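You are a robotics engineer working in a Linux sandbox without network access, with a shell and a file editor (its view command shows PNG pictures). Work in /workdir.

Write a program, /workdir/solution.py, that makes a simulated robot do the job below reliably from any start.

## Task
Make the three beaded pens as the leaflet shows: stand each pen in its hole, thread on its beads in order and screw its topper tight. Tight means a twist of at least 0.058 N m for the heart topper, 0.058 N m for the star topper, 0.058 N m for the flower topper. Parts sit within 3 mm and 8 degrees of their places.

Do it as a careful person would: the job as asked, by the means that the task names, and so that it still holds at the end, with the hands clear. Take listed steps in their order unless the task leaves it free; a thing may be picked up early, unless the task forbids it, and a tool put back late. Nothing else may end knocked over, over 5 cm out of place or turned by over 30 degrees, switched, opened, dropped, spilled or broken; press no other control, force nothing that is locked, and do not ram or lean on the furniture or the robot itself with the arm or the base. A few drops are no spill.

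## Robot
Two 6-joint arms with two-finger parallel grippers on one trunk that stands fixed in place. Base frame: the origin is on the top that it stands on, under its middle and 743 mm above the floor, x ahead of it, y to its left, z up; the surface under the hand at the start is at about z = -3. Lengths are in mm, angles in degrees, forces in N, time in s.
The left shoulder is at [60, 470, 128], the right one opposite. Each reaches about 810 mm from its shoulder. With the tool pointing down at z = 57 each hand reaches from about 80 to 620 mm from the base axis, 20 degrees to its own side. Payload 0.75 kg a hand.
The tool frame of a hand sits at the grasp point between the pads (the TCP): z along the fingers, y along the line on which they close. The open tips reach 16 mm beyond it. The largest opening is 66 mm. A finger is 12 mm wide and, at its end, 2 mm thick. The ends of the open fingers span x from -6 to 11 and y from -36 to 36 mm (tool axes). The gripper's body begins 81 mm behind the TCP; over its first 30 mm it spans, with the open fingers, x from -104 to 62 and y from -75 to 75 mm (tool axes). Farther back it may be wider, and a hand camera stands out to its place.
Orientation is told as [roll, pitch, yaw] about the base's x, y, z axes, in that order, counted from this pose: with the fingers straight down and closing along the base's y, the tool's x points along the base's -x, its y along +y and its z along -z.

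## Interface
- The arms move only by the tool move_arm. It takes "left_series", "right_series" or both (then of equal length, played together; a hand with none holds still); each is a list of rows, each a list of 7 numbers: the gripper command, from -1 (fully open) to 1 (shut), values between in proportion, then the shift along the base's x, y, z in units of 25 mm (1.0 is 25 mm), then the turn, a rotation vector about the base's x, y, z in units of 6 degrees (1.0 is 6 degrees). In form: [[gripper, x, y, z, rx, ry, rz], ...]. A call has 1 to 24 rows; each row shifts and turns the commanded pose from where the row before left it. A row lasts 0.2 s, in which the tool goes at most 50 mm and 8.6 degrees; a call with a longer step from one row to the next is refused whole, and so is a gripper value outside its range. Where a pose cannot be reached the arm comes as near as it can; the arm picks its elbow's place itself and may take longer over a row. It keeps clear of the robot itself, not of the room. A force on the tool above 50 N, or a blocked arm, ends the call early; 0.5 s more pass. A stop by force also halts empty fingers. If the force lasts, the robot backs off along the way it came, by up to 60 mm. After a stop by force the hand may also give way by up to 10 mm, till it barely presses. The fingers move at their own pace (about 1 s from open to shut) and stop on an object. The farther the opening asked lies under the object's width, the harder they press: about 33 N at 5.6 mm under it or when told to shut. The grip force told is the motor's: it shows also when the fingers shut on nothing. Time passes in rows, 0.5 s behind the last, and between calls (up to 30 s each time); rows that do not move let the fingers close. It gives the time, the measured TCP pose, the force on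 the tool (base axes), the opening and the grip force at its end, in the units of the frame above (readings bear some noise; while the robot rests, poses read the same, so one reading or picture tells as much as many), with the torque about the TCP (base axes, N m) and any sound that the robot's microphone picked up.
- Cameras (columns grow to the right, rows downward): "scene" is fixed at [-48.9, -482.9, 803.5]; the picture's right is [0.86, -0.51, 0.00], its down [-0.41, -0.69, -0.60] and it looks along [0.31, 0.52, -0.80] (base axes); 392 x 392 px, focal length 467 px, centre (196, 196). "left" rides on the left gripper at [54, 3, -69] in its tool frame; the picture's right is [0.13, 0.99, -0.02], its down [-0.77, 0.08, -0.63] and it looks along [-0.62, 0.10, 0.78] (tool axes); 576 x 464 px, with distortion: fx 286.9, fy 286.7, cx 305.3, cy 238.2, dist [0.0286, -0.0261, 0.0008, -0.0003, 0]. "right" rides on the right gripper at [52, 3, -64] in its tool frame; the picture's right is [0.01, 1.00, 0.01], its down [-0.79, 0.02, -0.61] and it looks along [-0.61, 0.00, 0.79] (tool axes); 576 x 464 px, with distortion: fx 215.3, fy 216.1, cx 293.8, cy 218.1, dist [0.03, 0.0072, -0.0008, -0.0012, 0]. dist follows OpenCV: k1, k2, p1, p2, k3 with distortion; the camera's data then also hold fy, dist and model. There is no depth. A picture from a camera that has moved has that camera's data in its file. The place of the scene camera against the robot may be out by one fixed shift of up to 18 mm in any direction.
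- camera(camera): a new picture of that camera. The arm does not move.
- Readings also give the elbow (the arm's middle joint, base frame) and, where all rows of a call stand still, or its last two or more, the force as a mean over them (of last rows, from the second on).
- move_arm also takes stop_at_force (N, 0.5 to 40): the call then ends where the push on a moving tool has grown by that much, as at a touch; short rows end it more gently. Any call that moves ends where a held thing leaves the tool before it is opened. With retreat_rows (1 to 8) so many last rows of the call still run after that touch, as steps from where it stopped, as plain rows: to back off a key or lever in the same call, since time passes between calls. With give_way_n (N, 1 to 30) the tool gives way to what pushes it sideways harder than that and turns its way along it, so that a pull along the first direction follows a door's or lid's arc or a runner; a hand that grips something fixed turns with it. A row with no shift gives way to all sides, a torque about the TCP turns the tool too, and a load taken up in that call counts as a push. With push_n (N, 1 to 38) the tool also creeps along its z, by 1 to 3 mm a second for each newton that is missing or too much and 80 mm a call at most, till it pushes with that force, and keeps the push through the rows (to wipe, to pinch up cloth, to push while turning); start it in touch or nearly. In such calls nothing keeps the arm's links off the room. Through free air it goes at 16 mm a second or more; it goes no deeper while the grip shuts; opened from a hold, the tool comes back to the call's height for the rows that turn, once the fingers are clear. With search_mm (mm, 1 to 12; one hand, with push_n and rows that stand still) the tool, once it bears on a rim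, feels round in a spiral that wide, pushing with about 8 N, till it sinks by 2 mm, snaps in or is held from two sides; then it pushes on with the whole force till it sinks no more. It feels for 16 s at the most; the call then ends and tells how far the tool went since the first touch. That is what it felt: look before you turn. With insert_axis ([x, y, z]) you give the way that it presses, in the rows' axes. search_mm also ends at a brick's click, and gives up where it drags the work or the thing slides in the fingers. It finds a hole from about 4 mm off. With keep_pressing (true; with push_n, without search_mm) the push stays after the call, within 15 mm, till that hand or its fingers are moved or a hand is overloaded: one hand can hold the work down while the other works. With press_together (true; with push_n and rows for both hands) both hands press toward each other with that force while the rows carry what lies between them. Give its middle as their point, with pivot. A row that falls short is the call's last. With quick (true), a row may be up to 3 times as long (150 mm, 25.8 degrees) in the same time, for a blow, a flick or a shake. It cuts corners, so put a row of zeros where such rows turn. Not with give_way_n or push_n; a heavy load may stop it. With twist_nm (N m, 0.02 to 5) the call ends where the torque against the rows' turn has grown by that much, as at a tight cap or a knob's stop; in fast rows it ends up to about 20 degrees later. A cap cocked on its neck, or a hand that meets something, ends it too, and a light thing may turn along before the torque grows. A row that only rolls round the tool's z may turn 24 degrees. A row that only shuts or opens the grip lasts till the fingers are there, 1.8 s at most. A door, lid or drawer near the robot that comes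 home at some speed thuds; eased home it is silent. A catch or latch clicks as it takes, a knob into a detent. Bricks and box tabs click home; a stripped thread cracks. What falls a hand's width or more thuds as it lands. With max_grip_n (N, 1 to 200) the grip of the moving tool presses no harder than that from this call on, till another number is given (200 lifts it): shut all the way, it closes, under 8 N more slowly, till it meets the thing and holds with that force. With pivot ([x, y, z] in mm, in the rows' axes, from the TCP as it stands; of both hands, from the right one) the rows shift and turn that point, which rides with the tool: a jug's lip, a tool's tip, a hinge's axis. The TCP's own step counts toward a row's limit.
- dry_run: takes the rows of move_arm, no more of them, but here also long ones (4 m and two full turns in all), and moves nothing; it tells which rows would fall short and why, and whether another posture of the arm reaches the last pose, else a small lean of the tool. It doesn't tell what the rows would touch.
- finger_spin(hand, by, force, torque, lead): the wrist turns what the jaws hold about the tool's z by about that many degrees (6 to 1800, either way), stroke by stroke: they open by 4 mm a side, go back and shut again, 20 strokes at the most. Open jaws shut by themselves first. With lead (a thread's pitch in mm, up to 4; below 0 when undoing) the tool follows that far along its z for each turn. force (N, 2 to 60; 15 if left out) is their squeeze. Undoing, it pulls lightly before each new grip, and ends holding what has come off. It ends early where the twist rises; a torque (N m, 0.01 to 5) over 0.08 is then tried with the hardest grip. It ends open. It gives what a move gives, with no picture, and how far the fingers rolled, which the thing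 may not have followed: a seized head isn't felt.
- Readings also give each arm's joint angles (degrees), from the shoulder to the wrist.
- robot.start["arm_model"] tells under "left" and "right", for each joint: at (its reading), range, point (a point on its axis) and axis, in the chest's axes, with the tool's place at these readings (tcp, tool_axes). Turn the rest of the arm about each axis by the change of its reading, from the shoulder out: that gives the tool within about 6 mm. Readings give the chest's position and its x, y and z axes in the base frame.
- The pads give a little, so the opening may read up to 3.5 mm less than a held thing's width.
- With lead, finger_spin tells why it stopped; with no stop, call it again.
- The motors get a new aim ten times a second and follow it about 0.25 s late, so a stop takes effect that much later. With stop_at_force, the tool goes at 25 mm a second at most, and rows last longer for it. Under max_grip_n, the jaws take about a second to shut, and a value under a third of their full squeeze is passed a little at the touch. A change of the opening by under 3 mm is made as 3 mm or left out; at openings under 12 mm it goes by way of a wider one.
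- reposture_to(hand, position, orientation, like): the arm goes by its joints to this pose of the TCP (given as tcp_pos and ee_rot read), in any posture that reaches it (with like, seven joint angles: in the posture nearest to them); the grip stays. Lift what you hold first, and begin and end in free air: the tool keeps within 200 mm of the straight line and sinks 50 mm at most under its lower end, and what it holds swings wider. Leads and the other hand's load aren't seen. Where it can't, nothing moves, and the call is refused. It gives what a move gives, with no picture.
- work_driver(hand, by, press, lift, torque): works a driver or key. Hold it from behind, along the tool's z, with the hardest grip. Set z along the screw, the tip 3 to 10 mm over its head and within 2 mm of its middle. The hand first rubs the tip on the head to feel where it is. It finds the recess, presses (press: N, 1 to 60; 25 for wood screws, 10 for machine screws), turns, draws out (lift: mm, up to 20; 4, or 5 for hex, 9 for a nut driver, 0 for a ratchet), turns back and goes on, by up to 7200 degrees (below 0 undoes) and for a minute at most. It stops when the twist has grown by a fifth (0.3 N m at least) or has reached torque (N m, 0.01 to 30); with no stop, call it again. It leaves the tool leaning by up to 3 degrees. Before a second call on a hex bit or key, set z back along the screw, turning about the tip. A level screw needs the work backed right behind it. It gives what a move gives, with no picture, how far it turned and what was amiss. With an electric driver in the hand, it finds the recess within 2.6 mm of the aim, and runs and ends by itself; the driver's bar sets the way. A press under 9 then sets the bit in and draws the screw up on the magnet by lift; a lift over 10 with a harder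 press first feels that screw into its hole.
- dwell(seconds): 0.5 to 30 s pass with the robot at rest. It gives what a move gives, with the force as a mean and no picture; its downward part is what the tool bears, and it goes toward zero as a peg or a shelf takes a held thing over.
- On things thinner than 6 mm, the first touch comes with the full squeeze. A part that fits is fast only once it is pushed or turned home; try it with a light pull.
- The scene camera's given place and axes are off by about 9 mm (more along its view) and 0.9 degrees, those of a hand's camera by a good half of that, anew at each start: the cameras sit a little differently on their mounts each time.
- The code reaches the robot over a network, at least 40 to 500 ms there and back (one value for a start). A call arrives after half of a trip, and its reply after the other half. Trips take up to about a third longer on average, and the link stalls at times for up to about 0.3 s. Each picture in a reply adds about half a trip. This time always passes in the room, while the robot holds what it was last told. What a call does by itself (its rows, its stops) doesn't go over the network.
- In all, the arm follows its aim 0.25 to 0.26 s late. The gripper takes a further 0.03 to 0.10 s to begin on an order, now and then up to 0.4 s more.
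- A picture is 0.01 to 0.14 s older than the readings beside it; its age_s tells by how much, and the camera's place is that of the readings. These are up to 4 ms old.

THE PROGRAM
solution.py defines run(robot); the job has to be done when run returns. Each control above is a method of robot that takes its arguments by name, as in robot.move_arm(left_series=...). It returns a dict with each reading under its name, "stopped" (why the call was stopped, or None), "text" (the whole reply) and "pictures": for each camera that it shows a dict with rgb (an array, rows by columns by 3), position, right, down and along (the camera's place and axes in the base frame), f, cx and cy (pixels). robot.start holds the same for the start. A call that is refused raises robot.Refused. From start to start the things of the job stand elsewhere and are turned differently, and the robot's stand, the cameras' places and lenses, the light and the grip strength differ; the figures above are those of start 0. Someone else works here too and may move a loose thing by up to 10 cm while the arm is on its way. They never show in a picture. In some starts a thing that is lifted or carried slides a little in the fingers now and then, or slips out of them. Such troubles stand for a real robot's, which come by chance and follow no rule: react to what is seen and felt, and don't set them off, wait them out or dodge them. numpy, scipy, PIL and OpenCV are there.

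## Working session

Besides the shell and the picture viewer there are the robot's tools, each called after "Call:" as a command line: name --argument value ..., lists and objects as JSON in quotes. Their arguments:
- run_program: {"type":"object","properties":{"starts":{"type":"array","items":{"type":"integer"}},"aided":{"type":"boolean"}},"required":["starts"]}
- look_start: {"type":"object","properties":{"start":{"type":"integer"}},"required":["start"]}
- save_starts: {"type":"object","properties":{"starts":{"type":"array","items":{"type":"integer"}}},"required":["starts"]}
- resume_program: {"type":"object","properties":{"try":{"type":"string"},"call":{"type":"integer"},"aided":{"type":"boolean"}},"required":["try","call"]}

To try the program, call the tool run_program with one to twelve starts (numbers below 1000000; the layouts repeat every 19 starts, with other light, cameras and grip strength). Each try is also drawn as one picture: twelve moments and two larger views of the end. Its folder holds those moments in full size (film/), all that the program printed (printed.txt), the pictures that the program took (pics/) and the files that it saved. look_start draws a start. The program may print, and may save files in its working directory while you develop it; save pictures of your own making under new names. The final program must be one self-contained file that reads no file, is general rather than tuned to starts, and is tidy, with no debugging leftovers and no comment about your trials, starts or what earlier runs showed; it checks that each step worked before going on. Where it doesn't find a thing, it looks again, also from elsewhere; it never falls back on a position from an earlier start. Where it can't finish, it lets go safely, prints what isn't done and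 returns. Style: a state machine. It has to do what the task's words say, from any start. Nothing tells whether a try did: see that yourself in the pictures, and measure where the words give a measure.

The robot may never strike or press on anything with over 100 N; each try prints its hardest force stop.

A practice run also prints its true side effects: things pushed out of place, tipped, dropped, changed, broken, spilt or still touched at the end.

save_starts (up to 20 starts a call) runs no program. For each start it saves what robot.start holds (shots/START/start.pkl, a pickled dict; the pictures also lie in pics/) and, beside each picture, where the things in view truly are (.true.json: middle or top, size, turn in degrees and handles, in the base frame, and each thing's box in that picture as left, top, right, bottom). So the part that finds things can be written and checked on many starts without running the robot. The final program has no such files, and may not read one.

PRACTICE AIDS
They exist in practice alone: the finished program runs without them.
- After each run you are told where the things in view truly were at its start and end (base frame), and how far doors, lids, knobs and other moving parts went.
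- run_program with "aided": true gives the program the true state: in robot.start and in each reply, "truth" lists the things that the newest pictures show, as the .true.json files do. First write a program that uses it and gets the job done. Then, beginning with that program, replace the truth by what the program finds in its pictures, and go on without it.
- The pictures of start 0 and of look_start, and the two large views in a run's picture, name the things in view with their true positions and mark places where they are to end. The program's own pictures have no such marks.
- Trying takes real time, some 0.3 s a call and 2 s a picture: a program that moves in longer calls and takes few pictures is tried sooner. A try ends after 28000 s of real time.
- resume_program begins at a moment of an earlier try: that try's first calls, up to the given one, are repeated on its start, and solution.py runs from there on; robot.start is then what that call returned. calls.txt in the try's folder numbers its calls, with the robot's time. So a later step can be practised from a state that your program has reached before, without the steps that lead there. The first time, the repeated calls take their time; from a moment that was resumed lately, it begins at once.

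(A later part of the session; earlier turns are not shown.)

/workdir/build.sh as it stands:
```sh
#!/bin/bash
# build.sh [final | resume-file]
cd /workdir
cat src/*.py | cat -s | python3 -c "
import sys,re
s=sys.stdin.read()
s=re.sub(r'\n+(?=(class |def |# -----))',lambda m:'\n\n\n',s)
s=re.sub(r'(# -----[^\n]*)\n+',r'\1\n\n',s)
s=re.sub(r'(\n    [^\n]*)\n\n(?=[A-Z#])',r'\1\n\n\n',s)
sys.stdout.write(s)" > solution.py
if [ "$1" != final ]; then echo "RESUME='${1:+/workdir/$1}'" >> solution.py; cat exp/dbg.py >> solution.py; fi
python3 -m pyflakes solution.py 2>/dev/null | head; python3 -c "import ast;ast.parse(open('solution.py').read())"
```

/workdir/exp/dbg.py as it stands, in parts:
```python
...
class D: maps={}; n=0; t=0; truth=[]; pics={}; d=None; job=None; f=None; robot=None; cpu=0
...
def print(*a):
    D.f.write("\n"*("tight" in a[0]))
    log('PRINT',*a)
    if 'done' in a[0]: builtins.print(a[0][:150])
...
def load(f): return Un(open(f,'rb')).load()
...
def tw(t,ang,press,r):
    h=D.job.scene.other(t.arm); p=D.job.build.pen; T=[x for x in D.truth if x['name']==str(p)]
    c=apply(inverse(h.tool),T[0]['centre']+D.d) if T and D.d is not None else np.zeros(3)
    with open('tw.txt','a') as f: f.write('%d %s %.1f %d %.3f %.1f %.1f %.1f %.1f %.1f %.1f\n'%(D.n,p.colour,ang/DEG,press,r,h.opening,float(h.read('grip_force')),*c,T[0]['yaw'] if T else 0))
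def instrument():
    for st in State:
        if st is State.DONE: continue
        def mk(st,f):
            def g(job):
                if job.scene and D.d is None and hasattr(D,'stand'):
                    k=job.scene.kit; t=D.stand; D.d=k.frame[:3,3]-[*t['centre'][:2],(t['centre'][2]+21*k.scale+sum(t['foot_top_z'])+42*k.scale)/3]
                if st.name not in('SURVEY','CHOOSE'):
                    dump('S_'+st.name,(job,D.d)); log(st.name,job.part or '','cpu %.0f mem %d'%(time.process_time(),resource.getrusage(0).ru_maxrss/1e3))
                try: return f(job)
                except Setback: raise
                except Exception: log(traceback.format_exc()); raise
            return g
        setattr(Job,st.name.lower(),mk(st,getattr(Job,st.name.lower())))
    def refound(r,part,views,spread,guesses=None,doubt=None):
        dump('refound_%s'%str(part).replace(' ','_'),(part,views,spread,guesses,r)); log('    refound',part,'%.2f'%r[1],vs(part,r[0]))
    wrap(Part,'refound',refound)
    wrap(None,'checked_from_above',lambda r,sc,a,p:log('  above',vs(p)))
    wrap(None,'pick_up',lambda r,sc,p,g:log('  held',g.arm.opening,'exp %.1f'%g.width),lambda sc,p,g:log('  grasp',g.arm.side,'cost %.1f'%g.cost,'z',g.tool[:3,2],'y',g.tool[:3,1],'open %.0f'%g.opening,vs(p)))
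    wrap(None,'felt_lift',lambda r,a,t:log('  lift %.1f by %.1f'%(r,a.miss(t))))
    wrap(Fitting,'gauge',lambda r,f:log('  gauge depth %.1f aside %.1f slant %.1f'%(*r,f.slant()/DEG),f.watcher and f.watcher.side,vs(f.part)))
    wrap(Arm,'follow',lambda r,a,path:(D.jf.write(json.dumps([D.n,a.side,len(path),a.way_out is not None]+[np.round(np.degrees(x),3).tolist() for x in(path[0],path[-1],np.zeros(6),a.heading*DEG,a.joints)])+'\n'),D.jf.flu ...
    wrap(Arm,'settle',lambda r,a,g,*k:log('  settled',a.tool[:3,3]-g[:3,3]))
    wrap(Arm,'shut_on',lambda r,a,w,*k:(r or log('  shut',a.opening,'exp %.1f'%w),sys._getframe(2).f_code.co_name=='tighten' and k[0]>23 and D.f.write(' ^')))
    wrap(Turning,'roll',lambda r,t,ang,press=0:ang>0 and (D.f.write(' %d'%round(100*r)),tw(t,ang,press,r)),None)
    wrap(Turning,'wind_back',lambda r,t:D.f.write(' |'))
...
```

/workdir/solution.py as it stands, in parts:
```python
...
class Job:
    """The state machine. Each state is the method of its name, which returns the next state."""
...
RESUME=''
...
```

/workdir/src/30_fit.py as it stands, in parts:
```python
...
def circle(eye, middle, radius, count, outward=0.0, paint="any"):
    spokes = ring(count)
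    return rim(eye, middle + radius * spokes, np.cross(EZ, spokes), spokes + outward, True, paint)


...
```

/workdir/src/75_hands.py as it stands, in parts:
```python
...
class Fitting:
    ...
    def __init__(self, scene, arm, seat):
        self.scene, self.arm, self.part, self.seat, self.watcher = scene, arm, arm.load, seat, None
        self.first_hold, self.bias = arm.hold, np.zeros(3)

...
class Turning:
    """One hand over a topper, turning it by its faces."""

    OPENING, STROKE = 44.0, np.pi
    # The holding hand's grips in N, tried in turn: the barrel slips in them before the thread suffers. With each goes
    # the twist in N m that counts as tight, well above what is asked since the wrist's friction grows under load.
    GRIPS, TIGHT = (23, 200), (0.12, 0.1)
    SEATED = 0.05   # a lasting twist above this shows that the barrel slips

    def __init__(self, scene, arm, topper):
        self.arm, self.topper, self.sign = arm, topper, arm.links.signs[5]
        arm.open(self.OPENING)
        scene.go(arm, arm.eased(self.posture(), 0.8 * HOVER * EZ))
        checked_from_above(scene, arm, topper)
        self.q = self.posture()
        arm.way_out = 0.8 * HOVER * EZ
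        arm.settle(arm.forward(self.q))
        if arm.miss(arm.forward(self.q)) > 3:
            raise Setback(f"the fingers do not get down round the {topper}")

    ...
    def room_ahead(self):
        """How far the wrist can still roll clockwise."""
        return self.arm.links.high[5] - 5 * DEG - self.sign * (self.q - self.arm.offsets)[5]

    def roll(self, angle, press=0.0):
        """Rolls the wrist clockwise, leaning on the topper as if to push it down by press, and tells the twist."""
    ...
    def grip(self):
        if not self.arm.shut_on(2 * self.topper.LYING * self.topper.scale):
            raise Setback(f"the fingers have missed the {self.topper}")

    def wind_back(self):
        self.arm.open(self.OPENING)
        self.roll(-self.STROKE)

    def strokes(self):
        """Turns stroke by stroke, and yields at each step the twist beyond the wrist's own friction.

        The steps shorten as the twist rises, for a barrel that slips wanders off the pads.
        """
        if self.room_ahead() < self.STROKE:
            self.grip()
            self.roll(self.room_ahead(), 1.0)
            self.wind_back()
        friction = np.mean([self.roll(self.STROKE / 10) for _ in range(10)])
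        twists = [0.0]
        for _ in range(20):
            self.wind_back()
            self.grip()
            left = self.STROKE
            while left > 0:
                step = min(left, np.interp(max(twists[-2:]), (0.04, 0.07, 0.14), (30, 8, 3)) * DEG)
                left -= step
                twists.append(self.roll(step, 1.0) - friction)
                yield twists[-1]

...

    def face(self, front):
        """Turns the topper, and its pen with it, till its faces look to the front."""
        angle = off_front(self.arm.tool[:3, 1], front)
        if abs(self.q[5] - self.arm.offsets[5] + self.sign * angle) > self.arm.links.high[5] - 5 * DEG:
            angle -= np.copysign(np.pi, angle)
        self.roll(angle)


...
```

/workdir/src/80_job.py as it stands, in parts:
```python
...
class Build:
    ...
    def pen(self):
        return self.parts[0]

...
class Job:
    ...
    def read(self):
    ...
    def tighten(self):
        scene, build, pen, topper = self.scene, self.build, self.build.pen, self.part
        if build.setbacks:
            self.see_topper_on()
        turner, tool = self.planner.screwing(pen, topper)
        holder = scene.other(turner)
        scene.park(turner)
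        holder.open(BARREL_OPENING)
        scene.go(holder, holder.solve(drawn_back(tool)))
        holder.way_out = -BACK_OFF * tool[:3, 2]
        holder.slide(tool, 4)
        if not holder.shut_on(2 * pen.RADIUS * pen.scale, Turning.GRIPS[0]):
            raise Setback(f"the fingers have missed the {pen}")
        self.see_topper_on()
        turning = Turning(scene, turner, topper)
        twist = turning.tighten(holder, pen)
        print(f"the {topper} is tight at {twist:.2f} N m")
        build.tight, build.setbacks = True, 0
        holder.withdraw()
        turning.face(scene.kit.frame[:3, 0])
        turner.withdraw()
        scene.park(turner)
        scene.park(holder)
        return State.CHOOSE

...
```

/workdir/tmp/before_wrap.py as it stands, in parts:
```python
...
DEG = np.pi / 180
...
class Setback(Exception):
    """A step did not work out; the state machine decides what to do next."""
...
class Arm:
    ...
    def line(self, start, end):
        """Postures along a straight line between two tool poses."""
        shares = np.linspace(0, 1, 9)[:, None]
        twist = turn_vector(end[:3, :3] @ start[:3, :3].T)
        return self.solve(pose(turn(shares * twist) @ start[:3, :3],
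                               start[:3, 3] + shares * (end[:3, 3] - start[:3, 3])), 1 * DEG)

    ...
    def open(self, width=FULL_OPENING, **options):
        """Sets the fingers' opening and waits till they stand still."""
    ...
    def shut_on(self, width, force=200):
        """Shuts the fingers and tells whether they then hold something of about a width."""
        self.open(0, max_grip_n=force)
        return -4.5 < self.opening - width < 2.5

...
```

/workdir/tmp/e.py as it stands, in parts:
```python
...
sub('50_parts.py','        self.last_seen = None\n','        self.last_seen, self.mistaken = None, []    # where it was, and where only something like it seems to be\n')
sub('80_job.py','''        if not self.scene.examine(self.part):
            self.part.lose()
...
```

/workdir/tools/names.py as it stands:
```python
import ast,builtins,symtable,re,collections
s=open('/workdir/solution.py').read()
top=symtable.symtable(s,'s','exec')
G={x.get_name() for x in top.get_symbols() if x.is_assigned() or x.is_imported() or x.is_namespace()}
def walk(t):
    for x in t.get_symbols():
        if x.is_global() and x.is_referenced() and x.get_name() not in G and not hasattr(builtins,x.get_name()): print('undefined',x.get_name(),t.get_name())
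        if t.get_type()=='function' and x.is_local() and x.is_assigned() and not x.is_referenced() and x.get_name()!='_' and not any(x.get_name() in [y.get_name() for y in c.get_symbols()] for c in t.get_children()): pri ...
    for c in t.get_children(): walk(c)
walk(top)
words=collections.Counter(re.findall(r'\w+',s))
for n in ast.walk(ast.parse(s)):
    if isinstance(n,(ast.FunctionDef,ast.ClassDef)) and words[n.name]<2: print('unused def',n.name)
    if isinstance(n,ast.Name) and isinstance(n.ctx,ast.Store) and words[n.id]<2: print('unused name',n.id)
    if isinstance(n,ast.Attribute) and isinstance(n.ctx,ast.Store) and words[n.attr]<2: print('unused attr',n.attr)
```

```bash
cd /workdir; grep -a -o "PRINT.*" runs/055_*/log.txt | cut -c1-120; cat > tools/twplot.py <<'E'
import sys,glob,cv2,numpy as np
R=sorted(sum([glob.glob('runs/%s*/tw.txt'%a) for a in sys.argv[1:]],[]))
W,H=560,230
im=np.full((H*len(R),W*3,3),255,np.uint8)
for i,f in enumerate(R):
    L=[l.split() for l in open(f)]
    cols=list(dict.fromkeys(l[1] for l in L))
    for j,c in enumerate(cols):
        A=np.array([[float(x) for x in l[2:]] for l in L if l[1]==c])
        fr=A[A[:,1]==0][:10,2].mean(); A=A[A[:,1]==1]
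        if not len(A): continue
        x=np.cumsum(A[:,0]); x-=x[-1]
        P=lambda x,y:(int(j*W+W-20+x*1.3),int(i*H+H-35-y*650))
        for y in (0,.058,.12,.2): cv2.line(im,P(-400,y),P(0,y),(200,200,200))
        for xx in range(-360,1,90): cv2.line(im,P(xx,0),P(xx,.25),(220,220,220))
        k=x>-400
        yaw=-np.unwrap(A[k,8],period=360); yaw-=yaw[0]
        for a,b,y in zip(x[k],A[k],yaw):
            cv2.circle(im,P(a,b[2]-fr),2,(0,0,255) if b[4]>27 else (255,0,0),-1)
            cv2.circle(im,P(a,y/1000),1,(0,160,0),-1)
        cv2.putText(im,'%s %s n%d fr %.3f open %.1f-%.1f z %.1f>%.1f F%.0f'%(f[5:17],c,len(A),fr,A[0,3],A[-1,3],A[k][0,7],A[-1,7],A[-1,4]),(j*W+5,i*H+15),0,.45,(0,0,0))
cv2.imwrite('tmp/m.png',im)
E
python3 tools/twplot.py 055
```

```text
runs/055_start116/log.txt:PRINT the flower topper is tight at 0.12 N m
runs/055_start116/log.txt:PRINT the star topper is tight at 0.13 N m
runs/055_start116/log.txt:PRINT the heart topper is tight at 0.12 N m
runs/055_start116/log.txt:PRINT all three pens are done
runs/055_start125/log.txt:PRINT the flower topper is tight at 0.13 N m
runs/055_start125/log.txt:PRINT the star topper is tight at 0.13 N m
runs/055_start125/log.txt:PRINT the heart topper is tight at 0.12 N m
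runs/055_start125/log.txt:PRINT all three pens are done
runs/055_start130/log.txt:PRINT take: the yellow bead is no longer where it was
runs/055_start130/log.txt:PRINT locate: the yellow bead has to be looked for anew
runs/055_start130/log.txt:PRINT the flower topper is tight at 0.12 N m
runs/055_start130/log.txt:PRINT the star topper is tight at 0.10 N m
runs/055_start130/log.txt:PRINT the heart topper is tight at 0.11 N m
runs/055_start130/log.txt:PRINT all three pens are done
runs/055_start138/log.txt:PRINT the flower topper is tight at 0.12 N m
runs/055_start138/log.txt:PRINT the star topper is tight at 0.13 N m
runs/055_start138/log.txt:PRINT the heart topper is tight at 0.12 N m
runs/055_start138/log.txt:PRINT all three pens are done
```

View /workdir/tmp/m.png

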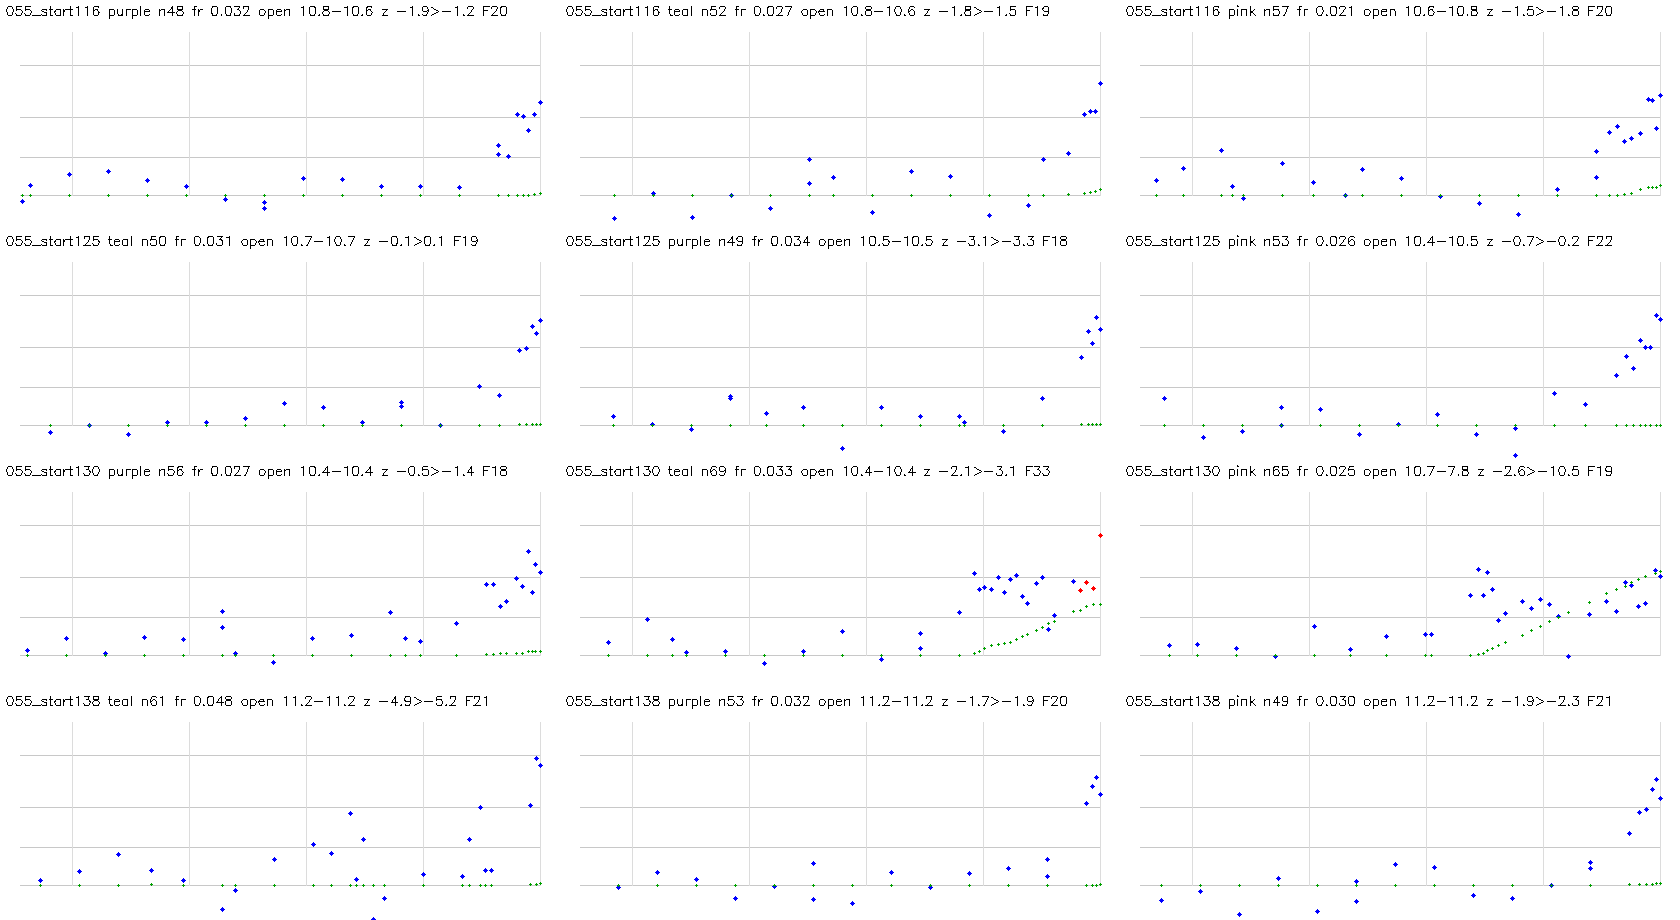

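```bash
cd /workdir && tail -12 runs/055_start130/tw.txt; python3 - <<'E'
import re
def sub(f,a,b):
    p=f if '/' in f else 'src/'+f; s=open(p).read(); assert s.count(a)==1,(f,a,s.count(a)); open(p,'w').write(s.replace(a,b))
def between(f,a,b,new):
    p='src/'+f; s=open(p).read(); i=s.index(a); j=s.index(b,i); open(p,'w').write(s[:i]+new+s[j:])
between('75_hands.py',"    # The holding hand's grips in N","\n    def __init__(self, scene, arm, topper)",
'''    # The twists in N m that count as tight: for a moment, and for long while the barrel slips in the other hand.
    # They lie above what is asked, since the wrist's friction grows under load.
    TIGHT, LASTING = 0.12, 0.075
''')
between('75_hands.py',"    def strokes(self):","    def face(self, front):",
'''    def idle_twist(self):
        """Brings the wrist to the end of a stroke, the last time with open fingers, and tells its own friction."""
        if self.room_ahead() < self.STROKE:
            self.grip()
            self.roll(self.room_ahead(), 1.0)
            self.wind_back()
        return np.mean([self.roll(self.STROKE / 10) for _ in range(10)])

    def tighten(self, holder, pen):
        """Turns stroke by stroke, in steps that shorten as the twist rises. Returns the twist that shows it tight."""
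        friction, twists = self.idle_twist(), [0.0] * 18
        for _ in range(20):
            self.wind_back()
            self.grip()
            left = self.STROKE
            while left > DEG:
                step = min(left, np.interp(max(twists[-2:]), (0.04, 0.07, 0.14), (26, 8, 2)) * DEG)
                left -= step
                twists.append(self.roll(step, 1.0) - friction)
                *earlier, lately = np.median(np.reshape(twists[-18:], (3, 6)), axis=1)
                if lately > self.TIGHT or min(*earlier, lately) > self.LASTING:
                    return lately
                if holder.opening < pen.RADIUS:
                    raise Setback(f"the fingers have lost the {pen}")
        raise Setback(f"the {self.topper} does not get tight")

''')
sub('80_job.py',"holder.shut_on(2 * pen.RADIUS * pen.scale, Turning.GRIPS[0])","holder.shut_on(2 * pen.RADIUS * pen.scale)")
sub('exp/dbg.py',",sys._getframe(2).f_code.co_name=='tighten' and k[0]>23 and D.f.write(' ^')","")
E
./build.sh; python3 tools/names.py | grep undefined; sed -n '/^class Turning/,/^def off_front/p' src/75_hands.py
```

```text
1099 pink 6.8 1 0.102 10.4 19.2 11.5 -1.4 -4.9 56.0
1100 pink 6.8 1 0.084 10.0 19.7 11.3 -1.5 -5.2 49.0
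1101 pink 7.5 1 0.022 9.6 20.8 10.5 -0.4 -6.0 41.0
1102 pink 16.0 1 0.087 8.9 23.1 9.8 -1.0 -7.3 26.0
1103 pink 13.7 1 0.107 8.5 22.0 9.1 -1.3 -8.3 12.0
1105 pink 7.1 1 0.092 8.1 21.2 9.1 -1.3 -8.4 6.0
1106 pink 7.1 1 0.136 8.1 21.1 8.3 -0.5 -9.4 1.0
1107 pink 5.1 1 0.132 8.1 20.8 8.3 -0.6 -9.4 -4.0
1108 pink 5.1 1 0.099 7.8 20.1 7.7 -0.7 -10.2 -9.0
1109 pink 5.4 1 0.104 7.8 19.1 7.7 -0.8 -10.3 -14.0
1110 pink 7.4 1 0.155 7.8 19.2 7.6 -0.8 -10.4 -19.0
1111 pink 3.7 1 0.146 7.8 18.9 7.5 -0.9 -10.5 -22.0
undefined self top
class Turning:
    """One hand over a topper, turning it by its faces."""

    OPENING, STROKE = 44.0, np.pi
    # The twists in N m that count as tight: for a moment, and for long while the barrel slips in the other hand.
    # They lie above what is asked, since the wrist's friction grows under load.
    TIGHT, LASTING = 0.12, 0.075

    def __init__(self, scene, arm, topper):
        self.arm, self.topper, self.sign = arm, topper, arm.links.signs[5]
        arm.open(self.OPENING)
        scene.go(arm, arm.eased(self.posture(), 0.8 * HOVER * EZ))
        checked_from_above(scene, arm, topper)
        self.q = self.posture()
        arm.way_out = 0.8 * HOVER * EZ
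        arm.settle(arm.forward(self.q))
        if arm.miss(arm.forward(self.q)) > 3:
            raise Setback(f"the fingers do not get down round the {topper}")

    def posture(self):
        q = Planner.over(self.arm, self.topper)
        if q is None:
            raise Setback(f"the {self.arm.side} arm cannot reach over the {self.topper}")
        return q

    def room_ahead(self):
        """How far the wrist can still roll clockwise."""
        return self.arm.links.high[5] - 5 * DEG - self.sign * (self.q - self.arm.offsets)[5]

    def roll(self, angle, press=0.0):
        """Rolls the wrist clockwise, leaning on the topper as if to push it down by press, and tells the twist."""
        arm = self.arm
        lean = np.nan_to_num(arm.solve(arm.forward(self.q) @ pose(place=press * EZ), 0) - self.q)
        shares = np.linspace(0, 1, int(abs(angle) / (8 * DEG)) + 2)
        arm.follow(self.q + lean + np.outer(shares, self.sign * angle * ROLL))
        self.q = self.q + self.sign * angle * ROLL
        return arm.twist

    def grip(self):
        if not self.arm.shut_on(2 * self.topper.LYING * self.topper.scale):
            raise Setback(f"the fingers have missed the {self.topper}")

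    def wind_back(self):
        self.arm.open(self.OPENING)
        self.roll(-self.STROKE)

    def idle_twist(self):
        """Brings the wrist to the end of a stroke, the last time with open fingers, and tells its own friction."""
        if self.room_ahead() < self.STROKE:
            self.grip()
            self.roll(self.room_ahead(), 1.0)
            self.wind_back()
        return np.mean([self.roll(self.STROKE / 10) for _ in range(10)])

    def tighten(self, holder, pen):
        """Turns stroke by stroke, in steps that shorten as the twist rises. Returns the twist that shows it tight."""
        friction, twists = self.idle_twist(), [0.0] * 18
        for _ in range(20):
            self.wind_back()
            self.grip()
            left = self.STROKE
            while left > DEG:
                step = min(left, np.interp(max(twists[-2:]), (0.04, 0.07, 0.14), (26, 8, 2)) * DEG)
                left -= step
                twists.append(self.roll(step, 1.0) - friction)
                *earlier, lately = np.median(np.reshape(twists[-18:], (3, 6)), axis=1)
                if lately > self.TIGHT or min(*earlier, lately) > self.LASTING:
                    return lately
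                if holder.opening < pen.RADIUS:
                    raise Setback(f"the fingers have lost the {pen}")
        raise Setback(f"the {self.topper} does not get tight")

    def face(self, front):
        """Turns the topper, and its pen with it, till its faces look to the front."""
        angle = off_front(self.arm.tool[:3, 1], front)
        if abs(self.q[5] - self.arm.offsets[5] + self.sign * angle) > self.arm.links.high[5] - 5 * DEG:
            angle -= np.copysign(np.pi, angle)
        self.roll(angle)


def off_front(normal, front):
```

```bash
cd /workdir && python3 - <<'E'
def between(f,a,b,new):
    p='src/'+f; s=open(p).read(); i=s.index(a); j=s.index(b,i); open(p,'w').write(s[:i]+new+s[j:])
between('75_hands.py',"    def idle_twist(self):","    def face(self, front):",
'''    def idle_twist(self):
        """The wrist's own friction, felt by rolling the open fingers round the topper and back."""
        sweep = 0.9 * self.STROKE
        back = max(sweep - self.room_ahead(), 0)
        self.roll(-back)
        twists = [self.roll(sweep / 10) for _ in range(10)]
        self.roll(back - sweep)
        return np.mean(twists)

    def tighten(self, holder, pen):
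        """Turns stroke by stroke, in steps that shorten as the twist rises. Returns the twist that shows it tight."""
        friction, twists, step = self.idle_twist(), [0.0] * 18, DEG
        for _ in range(20):
            self.grip()
            left = min(self.STROKE, self.room_ahead())
            while left > DEG:
                step = min(2 * step, np.interp(max(twists[-2:]), (0.04, 0.07, 0.14), (26, 8, 2)) * DEG)
                twists.append(self.roll(min(step, left), 1.0) - friction)
                left -= step
                *earlier, lately = np.median(np.reshape(twists[-18:], (3, 6)), axis=1)
                if lately > self.TIGHT or min(*earlier, lately) > self.LASTING:
                    return lately
                if holder.opening < pen.RADIUS:
                    raise Setback(f"the fingers have lost the {pen}")
            self.wind_back()
        raise Setback(f"the {self.topper} does not get tight")

''')
E
./build.sh; sed -n '/def over/,/def screwing/p' src/70_plan.py; python3 - <<'E'
import pickle
s=pickle.load(open('/workdir/shots/0/start.pkl','rb')); print(s['arm_model']['left']['range'])
E
```

```text
    def over(arm, topper):
        """The posture in which an arm holds a topper's faces from above with most wrist roll ahead, or None."""
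        point = topper.at(topper.MIDDLE)
        square = topper.frame[:3, :3] @ about(2, [0, np.pi]) @ TOOL_DOWN
        hinge = np.cross(EZ, unit(across(arm.links.shoulder - point, EZ)))
        for tilt in np.arange(0, 8, 0.5) * DEG:
            axes = turn(hinge * tilt) @ square
            q = arm.solve(pose(axes, point - axes[..., 2] * PINCH[2]))
            q = q[q[:, 2] > arm.links.crank + 14 * DEG]
            if len(q):
                return q[np.argmin(q[:, 5] * arm.links.signs[5])]
        return None

    def turners(self, topper):
        """The arms that can turn a topper, the nearest first."""
        return [arm for arm in self.scene.nearest_first(topper.middle) if self.over(arm, topper) is not None]

    def screwing(self, pen, topper):
[[-175.0, 175.0], [-104.0, 70.0], [0.0, 0.0], [2.0, 178.0], [-175.0, 175.0], [-105.0, 126.0], [-175.0, 175.0]]
```

```bash
cd /workdir && sed -i 's/while left > DEG:/while left > 0:/' src/75_hands.py && ./build.sh && cat > exp/twice.py <<'E'
_ck=Job.tighten
def _t(job):
    r=_ck(job)
    if not hasattr(D,'again'): D.again=1; job.build.tight=False; job.build.setbacks=1
    return r
Job.tighten=_t
E
cat exp/twice.py >> solution.py
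```

```text
(no output)
```

Call:
run_program --starts '[130,126,123,137]' --aided true

```text
start 130: the program ran to its end; ended at 2288 s after 1175 calls; force stops 0; side effects: none; picture: runs/056_start130/film.png
truly, at the start (base frame, mm): pink pen middle [281.0, 198.0, 20.0], turned -91.0 degrees; white bead middle [130.0, -135.0, 4.0], turned 109.0 degrees; red bead middle [354.0, -319.0, 4.0], turned -14.0 degrees; pink bead middle [182.0, -238.0, 4.0], turned 40.0 degrees; teal pen middle [281.0, 250.0, 20.0], turned -91.0 degrees; blue bead middle [313.0, -134.0, 15.0], turned -179.0 degrees; white bead middle [406.0, -115.0, 15.0], turned 179.0 degrees; teal bead middle [243.0, -218.0, 15.0], turned 147.0 degrees; purple pen middle [280.0, 146.0, 20.0], turned -91.0 degrees; yellow bead middle [427.0, -84.0, 4.0], turned -178.0 degrees; purple bead middle [174.0, -56.0, 4.0], turned -49.0 degrees; white bead middle [172.0, -112.0, 4.0], turned 15.0 degrees; heart topper middle [244.0, -29.0, 12.0], turned -112.0 degrees; star topper middle [173.0, 87.0, 1.0], turned 126.0 degrees; flower topper middle [198.0, -177.0, 12.0], turned -12.0 degrees; pen stand middle [305.0, -4.0, 27.0], turned -91.0 degrees
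truly, at the end (base frame, mm): pink pen middle [306.0, 62.0, 82.0], turned 117.0 degrees; white bead middle [302.0, -70.0, 137.0], turned -144.0 degrees; red bead middle [306.0, 61.0, 119.0], turned -116.0 degrees; pink bead middle [307.0, 60.0, 137.0], turned 103.0 degrees; teal pen middle [305.0, -5.0, 82.0], turned -133.0 degrees; blue bead middle [304.0, -6.0, 101.0], turned 101.0 degrees; white bead middle [306.0, 62.0, 102.0], turned 151.0 degrees; teal bead middle [304.0, -7.0, 137.0], turned 81.0 degrees; purple pen middle [304.0, -70.0, 82.0], turned -145.0 degrees; yellow bead middle [303.0, -70.0, 101.0], turned -25.0 degrees; purple bead middle [303.0, -70.0, 119.0], turned 62.0 degrees; white bead middle [304.0, -7.0, 119.0], turned -35.0 degrees; heart topper middle [307.0, 60.0, 162.0], turned 90.0 degrees; star topper middle [304.0, -8.0, 163.0], turned -91.0 degrees; flower topper middle [301.0, -69.0, 163.0], turned 89.0 degrees; blue towel middle [379.0, -492.0, 20.0], its own corners [[296.0, -439.0, -2.0], [360.0, -584.0, -2.0], [313.0, -577.0, 33.0], [488.0, -366.0, -2.0]], 25% lying open
all three pens are done

start 126: the program ran to its end; ended at 2619 s after 1119 calls; force stops 0; side effects: none; picture: runs/056_start126/film.png
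truly, at the start (base frame, mm): pink pen middle [281.0, 217.0, 19.0], turned -88.0 degrees; white bead middle [238.0, -96.0, 15.0], turned -64.0 degrees; red bead middle [363.0, -290.0, 3.0], turned 26.0 degrees; pink bead middle [166.0, -148.0, 3.0], turned -132.0 degrees; purple pen middle [282.0, 165.0, 19.0], turned -88.0 degrees; blue bead middle [252.0, -159.0, 15.0], turned -96.0 degrees; white bead middle [445.0, -219.0, 3.0], turned 44.0 degrees; purple bead middle [166.0, -255.0, 3.0], turned -81.0 degrees; teal pen middle [279.0, 268.0, 19.0], turned -88.0 degrees; yellow bead middle [407.0, -112.0, 15.0], turned -69.0 degrees; teal bead middle [145.0, -113.0, 3.0], turned -126.0 degrees; white bead middle [266.0, -226.0, 15.0], turned 179.0 degrees; heart topper middle [221.0, -25.0, 12.0], turned -176.0 degrees; star topper middle [158.0, 125.0, 0.0], turned -139.0 degrees; flower topper middle [122.0, -15.0, 0.0], turned 105.0 degrees; pen stand middle [312.0, 18.0, 26.0], turned -88.0 degrees
truly, at the end (base frame, mm): pink pen middle [309.0, 87.0, 81.0], turned 110.0 degrees; white bead middle [308.0, 87.0, 100.0], turned -72.0 degrees; red bead middle [308.0, 88.0, 117.0], turned -147.0 degrees; pink bead middle [308.0, 87.0, 135.0], turned 70.0 degrees; purple pen middle [312.0, 23.0, 81.0], turned -6.0 degrees; blue bead middle [312.0, 24.0, 100.0], turned -5.0 degrees; white bead middle [314.0, -46.0, 135.0], turned 124.0 degrees; purple bead middle [311.0, 24.0, 135.0], turned -110.0 degrees; teal pen middle [315.0, -45.0, 81.0], turned -138.0 degrees; yellow bead middle [315.0, -45.0, 100.0], turned 32.0 degrees; teal bead middle [314.0, -45.0, 117.0], turned -14.0 degrees; white bead middle [312.0, 24.0, 117.0], turned -68.0 degrees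; heart topper middle [308.0, 87.0, 160.0], turned -88.0 degrees; star topper middle [311.0, 26.0, 161.0], turned 93.0 degrees; flower topper middle [313.0, -46.0, 161.0], turned -87.0 degrees; blue towel middle [405.0, -467.0, 19.0], its own corners [[320.0, -417.0, -3.0], [390.0, -560.0, -3.0], [342.0, -555.0, 32.0], [509.0, -337.0, -3.0]], 25% lying open
all three pens are done

start 123: the program ran to its end; ended at 2534 s after 1128 calls; force stops 0; side effects: none; picture: runs/056_start123/film.png
truly, at the start (base frame, mm): pink pen middle [284.0, 238.0, 18.0], turned -89.0 degrees; white bead middle [152.0, -26.0, 1.0], turned -115.0 degrees; red bead middle [429.0, -258.0, 13.0], turned -42.0 degrees; pink bead middle [326.0, -279.0, 1.0], turned -129.0 degrees; teal pen middle [283.0, 292.0, 18.0], turned -89.0 degrees; blue bead middle [287.0, -191.0, 13.0], turned 129.0 degrees; white bead middle [427.0, -109.0, 13.0], turned 137.0 degrees; teal bead middle [190.0, -212.0, 1.0], turned -12.0 degrees; purple pen middle [286.0, 184.0, 18.0], turned -89.0 degrees; yellow bead middle [422.0, 116.0, 13.0], turned -14.0 degrees; purple bead middle [242.0, -32.0, 14.0], turned -96.0 degrees; white bead middle [164.0, -107.0, 1.0], turned 83.0 degrees; heart topper middle [234.0, -77.0, 10.0], turned -77.0 degrees; star topper middle [140.0, 95.0, -2.0], turned 19.0 degrees; flower topper middle [106.0, 8.0, -2.0], turned -15.0 degrees; pen stand middle [317.0, 29.0, 25.0], turned -89.0 degrees
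truly, at the end (base frame, mm): pink pen middle [317.0, 92.0, 82.0], turned -152.0 degrees; white bead middle [318.0, -50.0, 139.0], turned -163.0 degrees; red bead middle [318.0, 92.0, 121.0], turned -7.0 degrees; pink bead middle [319.0, 93.0, 139.0], turned -52.0 degrees; teal pen middle [316.0, 23.0, 82.0], turned 125.0 degrees; blue bead middle [315.0, 23.0, 103.0], turned -166.0 degrees; white bead middle [318.0, 92.0, 103.0], turned -138.0 degrees; teal bead middle [313.0, 24.0, 139.0], turned 87.0 degrees; purple pen middle [319.0, -48.0, 82.0], turned 108.0 degrees; yellow bead middle [319.0, -49.0, 103.0], turned -68.0 degrees; purple bead middle [318.0, -50.0, 121.0], turned -85.0 degrees; white bead middle [314.0, 24.0, 121.0], turned 128.0 degrees; heart topper middle [319.0, 92.0, 166.0], turned -90.0 degrees; star topper middle [313.0, 24.0, 167.0], turned 93.0 degrees; flower topper middle [317.0, -50.0, 167.0], turned 92.0 degrees; blue towel middle [409.0, -456.0, 17.0], its own corners [[325.0, -406.0, -5.0], [394.0, -549.0, -5.0], [346.0, -544.0, 30.0], [513.0, -326.0, -5.0]], 25% lying open
all three pens are done

start 137: the program ran to its end; ended at 2241 s after 1129 calls; force stops 0; side effects: none; picture: runs/056_start137/film.png
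truly, at the start (base frame, mm): pink pen middle [242.0, 280.0, 24.0], turned -88.0 degrees; white bead middle [146.0, 64.0, 8.0], turned 160.0 degrees; red bead middle [303.0, -201.0, 8.0], turned -138.0 degrees; pink bead middle [295.0, -243.0, 8.0], turned 175.0 degrees; teal pen middle [240.0, 330.0, 24.0], turned -88.0 degrees; blue bead middle [231.0, -161.0, 19.0], turned -96.0 degrees; white bead middle [326.0, -36.0, 19.0], turned 91.0 degrees; teal bead middle [142.0, -48.0, 8.0], turned 129.0 degrees; purple pen middle [243.0, 230.0, 24.0], turned -88.0 degrees; yellow bead middle [398.0, -16.0, 8.0], turned -23.0 degrees; purple bead middle [187.0, -97.0, 19.0], turned -37.0 degrees; white bead middle [258.0, -115.0, 19.0], turned -2.0 degrees; heart topper middle [100.0, 15.0, 5.0], turned -35.0 degrees; star topper middle [81.0, 230.0, 5.0], turned -21.0 degrees; flower topper middle [197.0, 91.0, 27.0], turned -82.0 degrees; leaflet middle [538.0, 132.0, 122.0], turned -94.0 degrees
truly, at the end (base frame, mm): pink pen middle [272.0, 156.0, 83.0], turned 85.0 degrees; white bead middle [272.0, 156.0, 102.0], turned 138.0 degrees; red bead middle [273.0, 157.0, 119.0], turned -169.0 degrees; pink bead middle [273.0, 156.0, 136.0], turned 10.0 degrees; teal pen middle [274.0, 92.0, 83.0], turned 132.0 degrees; blue bead middle [274.0, 93.0, 102.0], turned 6.0 degrees; white bead middle [274.0, 94.0, 119.0], turned 87.0 degrees; teal bead middle [274.0, 94.0, 136.0], turned -173.0 degrees; purple pen middle [276.0, 28.0, 83.0], turned -165.0 degrees; yellow bead middle [275.0, 28.0, 102.0], turned 135.0 degrees; purple bead middle [275.0, 29.0, 119.0], turned -98.0 degrees; white bead middle [275.0, 30.0, 136.0], turned 103.0 degrees; heart topper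 middle [274.0, 157.0, 161.0], turned -87.0 degrees; star topper middle [275.0, 95.0, 162.0], turned 93.0 degrees; flower topper middle [275.0, 31.0, 162.0], turned -86.0 degrees; blue towel middle [371.0, -398.0, 24.0], its own corners [[286.0, -349.0, 2.0], [357.0, -491.0, 2.0], [309.0, -486.0, 37.0], [474.0, -267.0, 2.0]], 25% lying open
all three pens are done
```

```bash
cd /workdir; grep -a -o "PRINT.*\|reply.*" runs/056_*/log.txt | cut -c10-140; python3 tools/twplot.py 056
```

```text
start123/log.txt:PRINT locate: the white bead has to be looked for anew
start123/log.txt:PRINT the flower topper is tight at 0.12 N m
start123/log.txt:PRINT the flower topper is tight at 0.12 N m
start123/log.txt:PRINT the star topper is tight at 0.15 N m
start123/log.txt:PRINT the heart topper is tight at 0.13 N m
start123/log.txt:PRINT all three pens are done
start126/log.txt:PRINT the flower topper is tight at 0.14 N m
start126/log.txt:PRINT the flower topper is tight at 0.15 N m
start126/log.txt:PRINT the star topper is tight at 0.13 N m
start126/log.txt:PRINT the heart topper is tight at 0.12 N m
start126/log.txt:PRINT all three pens are done
start130/log.txt:PRINT the flower topper is tight at 0.12 N m
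start130/log.txt:PRINT the flower topper is tight at 0.13 N m
start130/log.txt:PRINT the star topper is tight at 0.13 N m
start130/log.txt:PRINT the heart topper is tight at 0.13 N m
start130/log.txt:PRINT all three pens are done
start137/log.txt:PRINT locate: the purple bead has to be looked for anew
start137/log.txt:PRINT the flower topper is tight at 0.12 N m
start137/log.txt:PRINT the flower topper is tight at 0.12 N m
start137/log.txt:PRINT the star topper is tight at 0.13 N m
start137/log.txt:PRINT the heart topper is tight at 0.13 N m
start137/log.txt:PRINT all three pens are done
```

View /workdir/tmp/m.png

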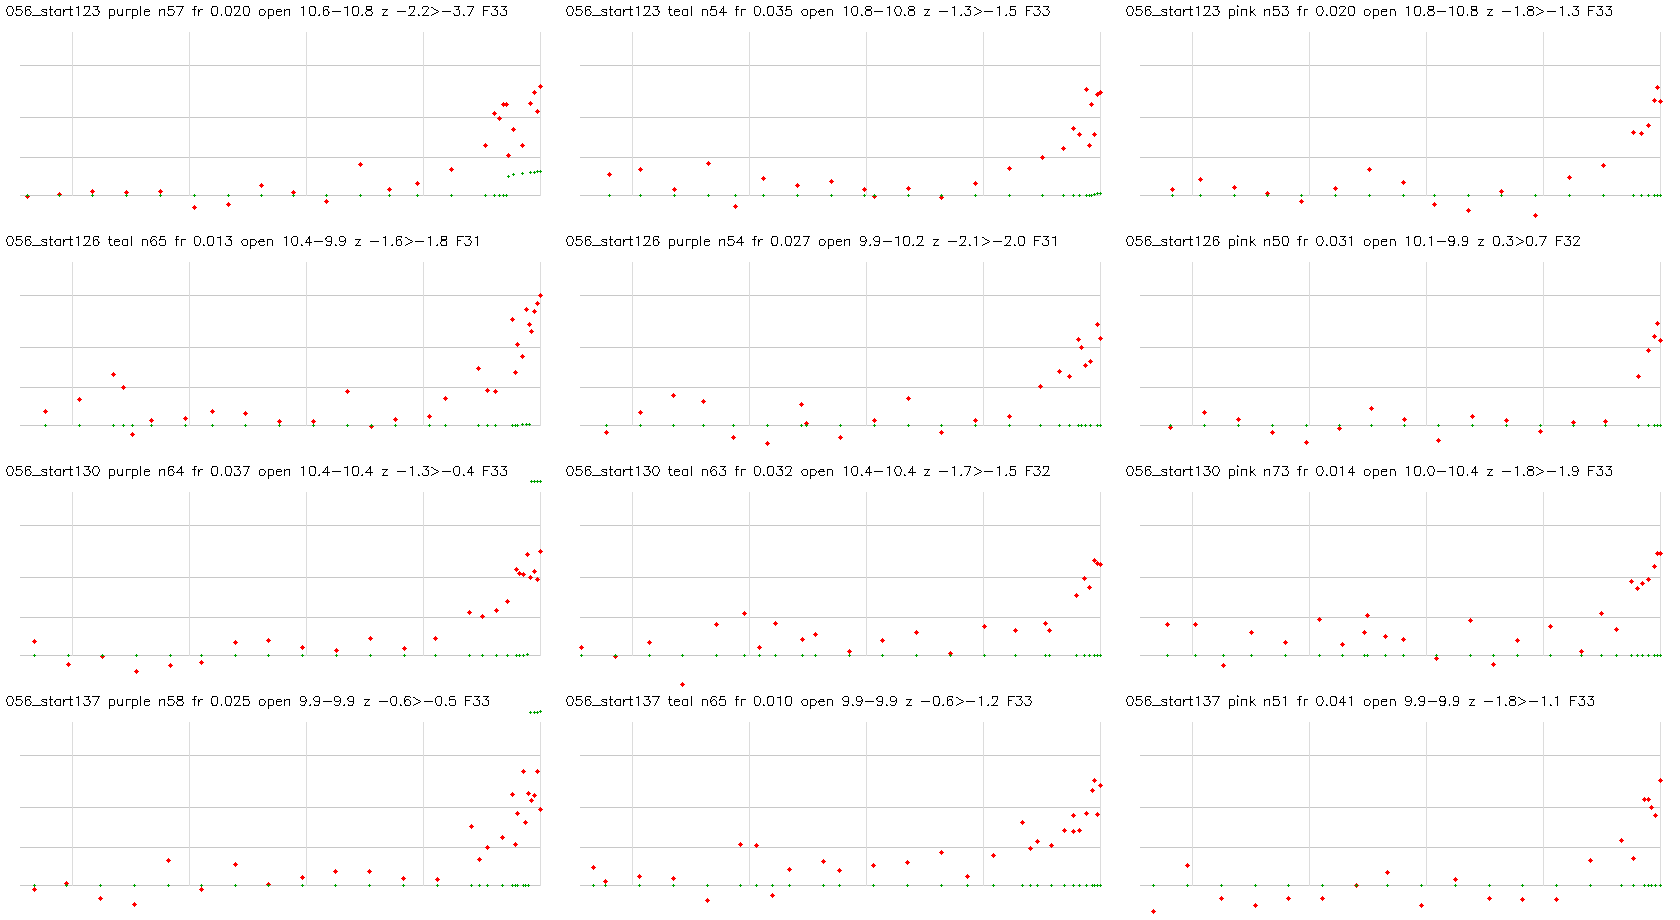

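```bash
cd /workdir && sed -i 's/TIGHT, LASTING = 0.12, 0.075/TIGHT, LASTING = 0.13, 0.085/' src/75_hands.py && ./build.sh final && python3 tools/names.py | grep -v "unused local\|unused def"; grep -c "RESUME\|development" solution.py; cp solution.py tmp/final_B.py; tail -4 solution.py
```

```text
undefined self top
unused name SEATED
0


def run(robot):
    Job(robot).run()
```

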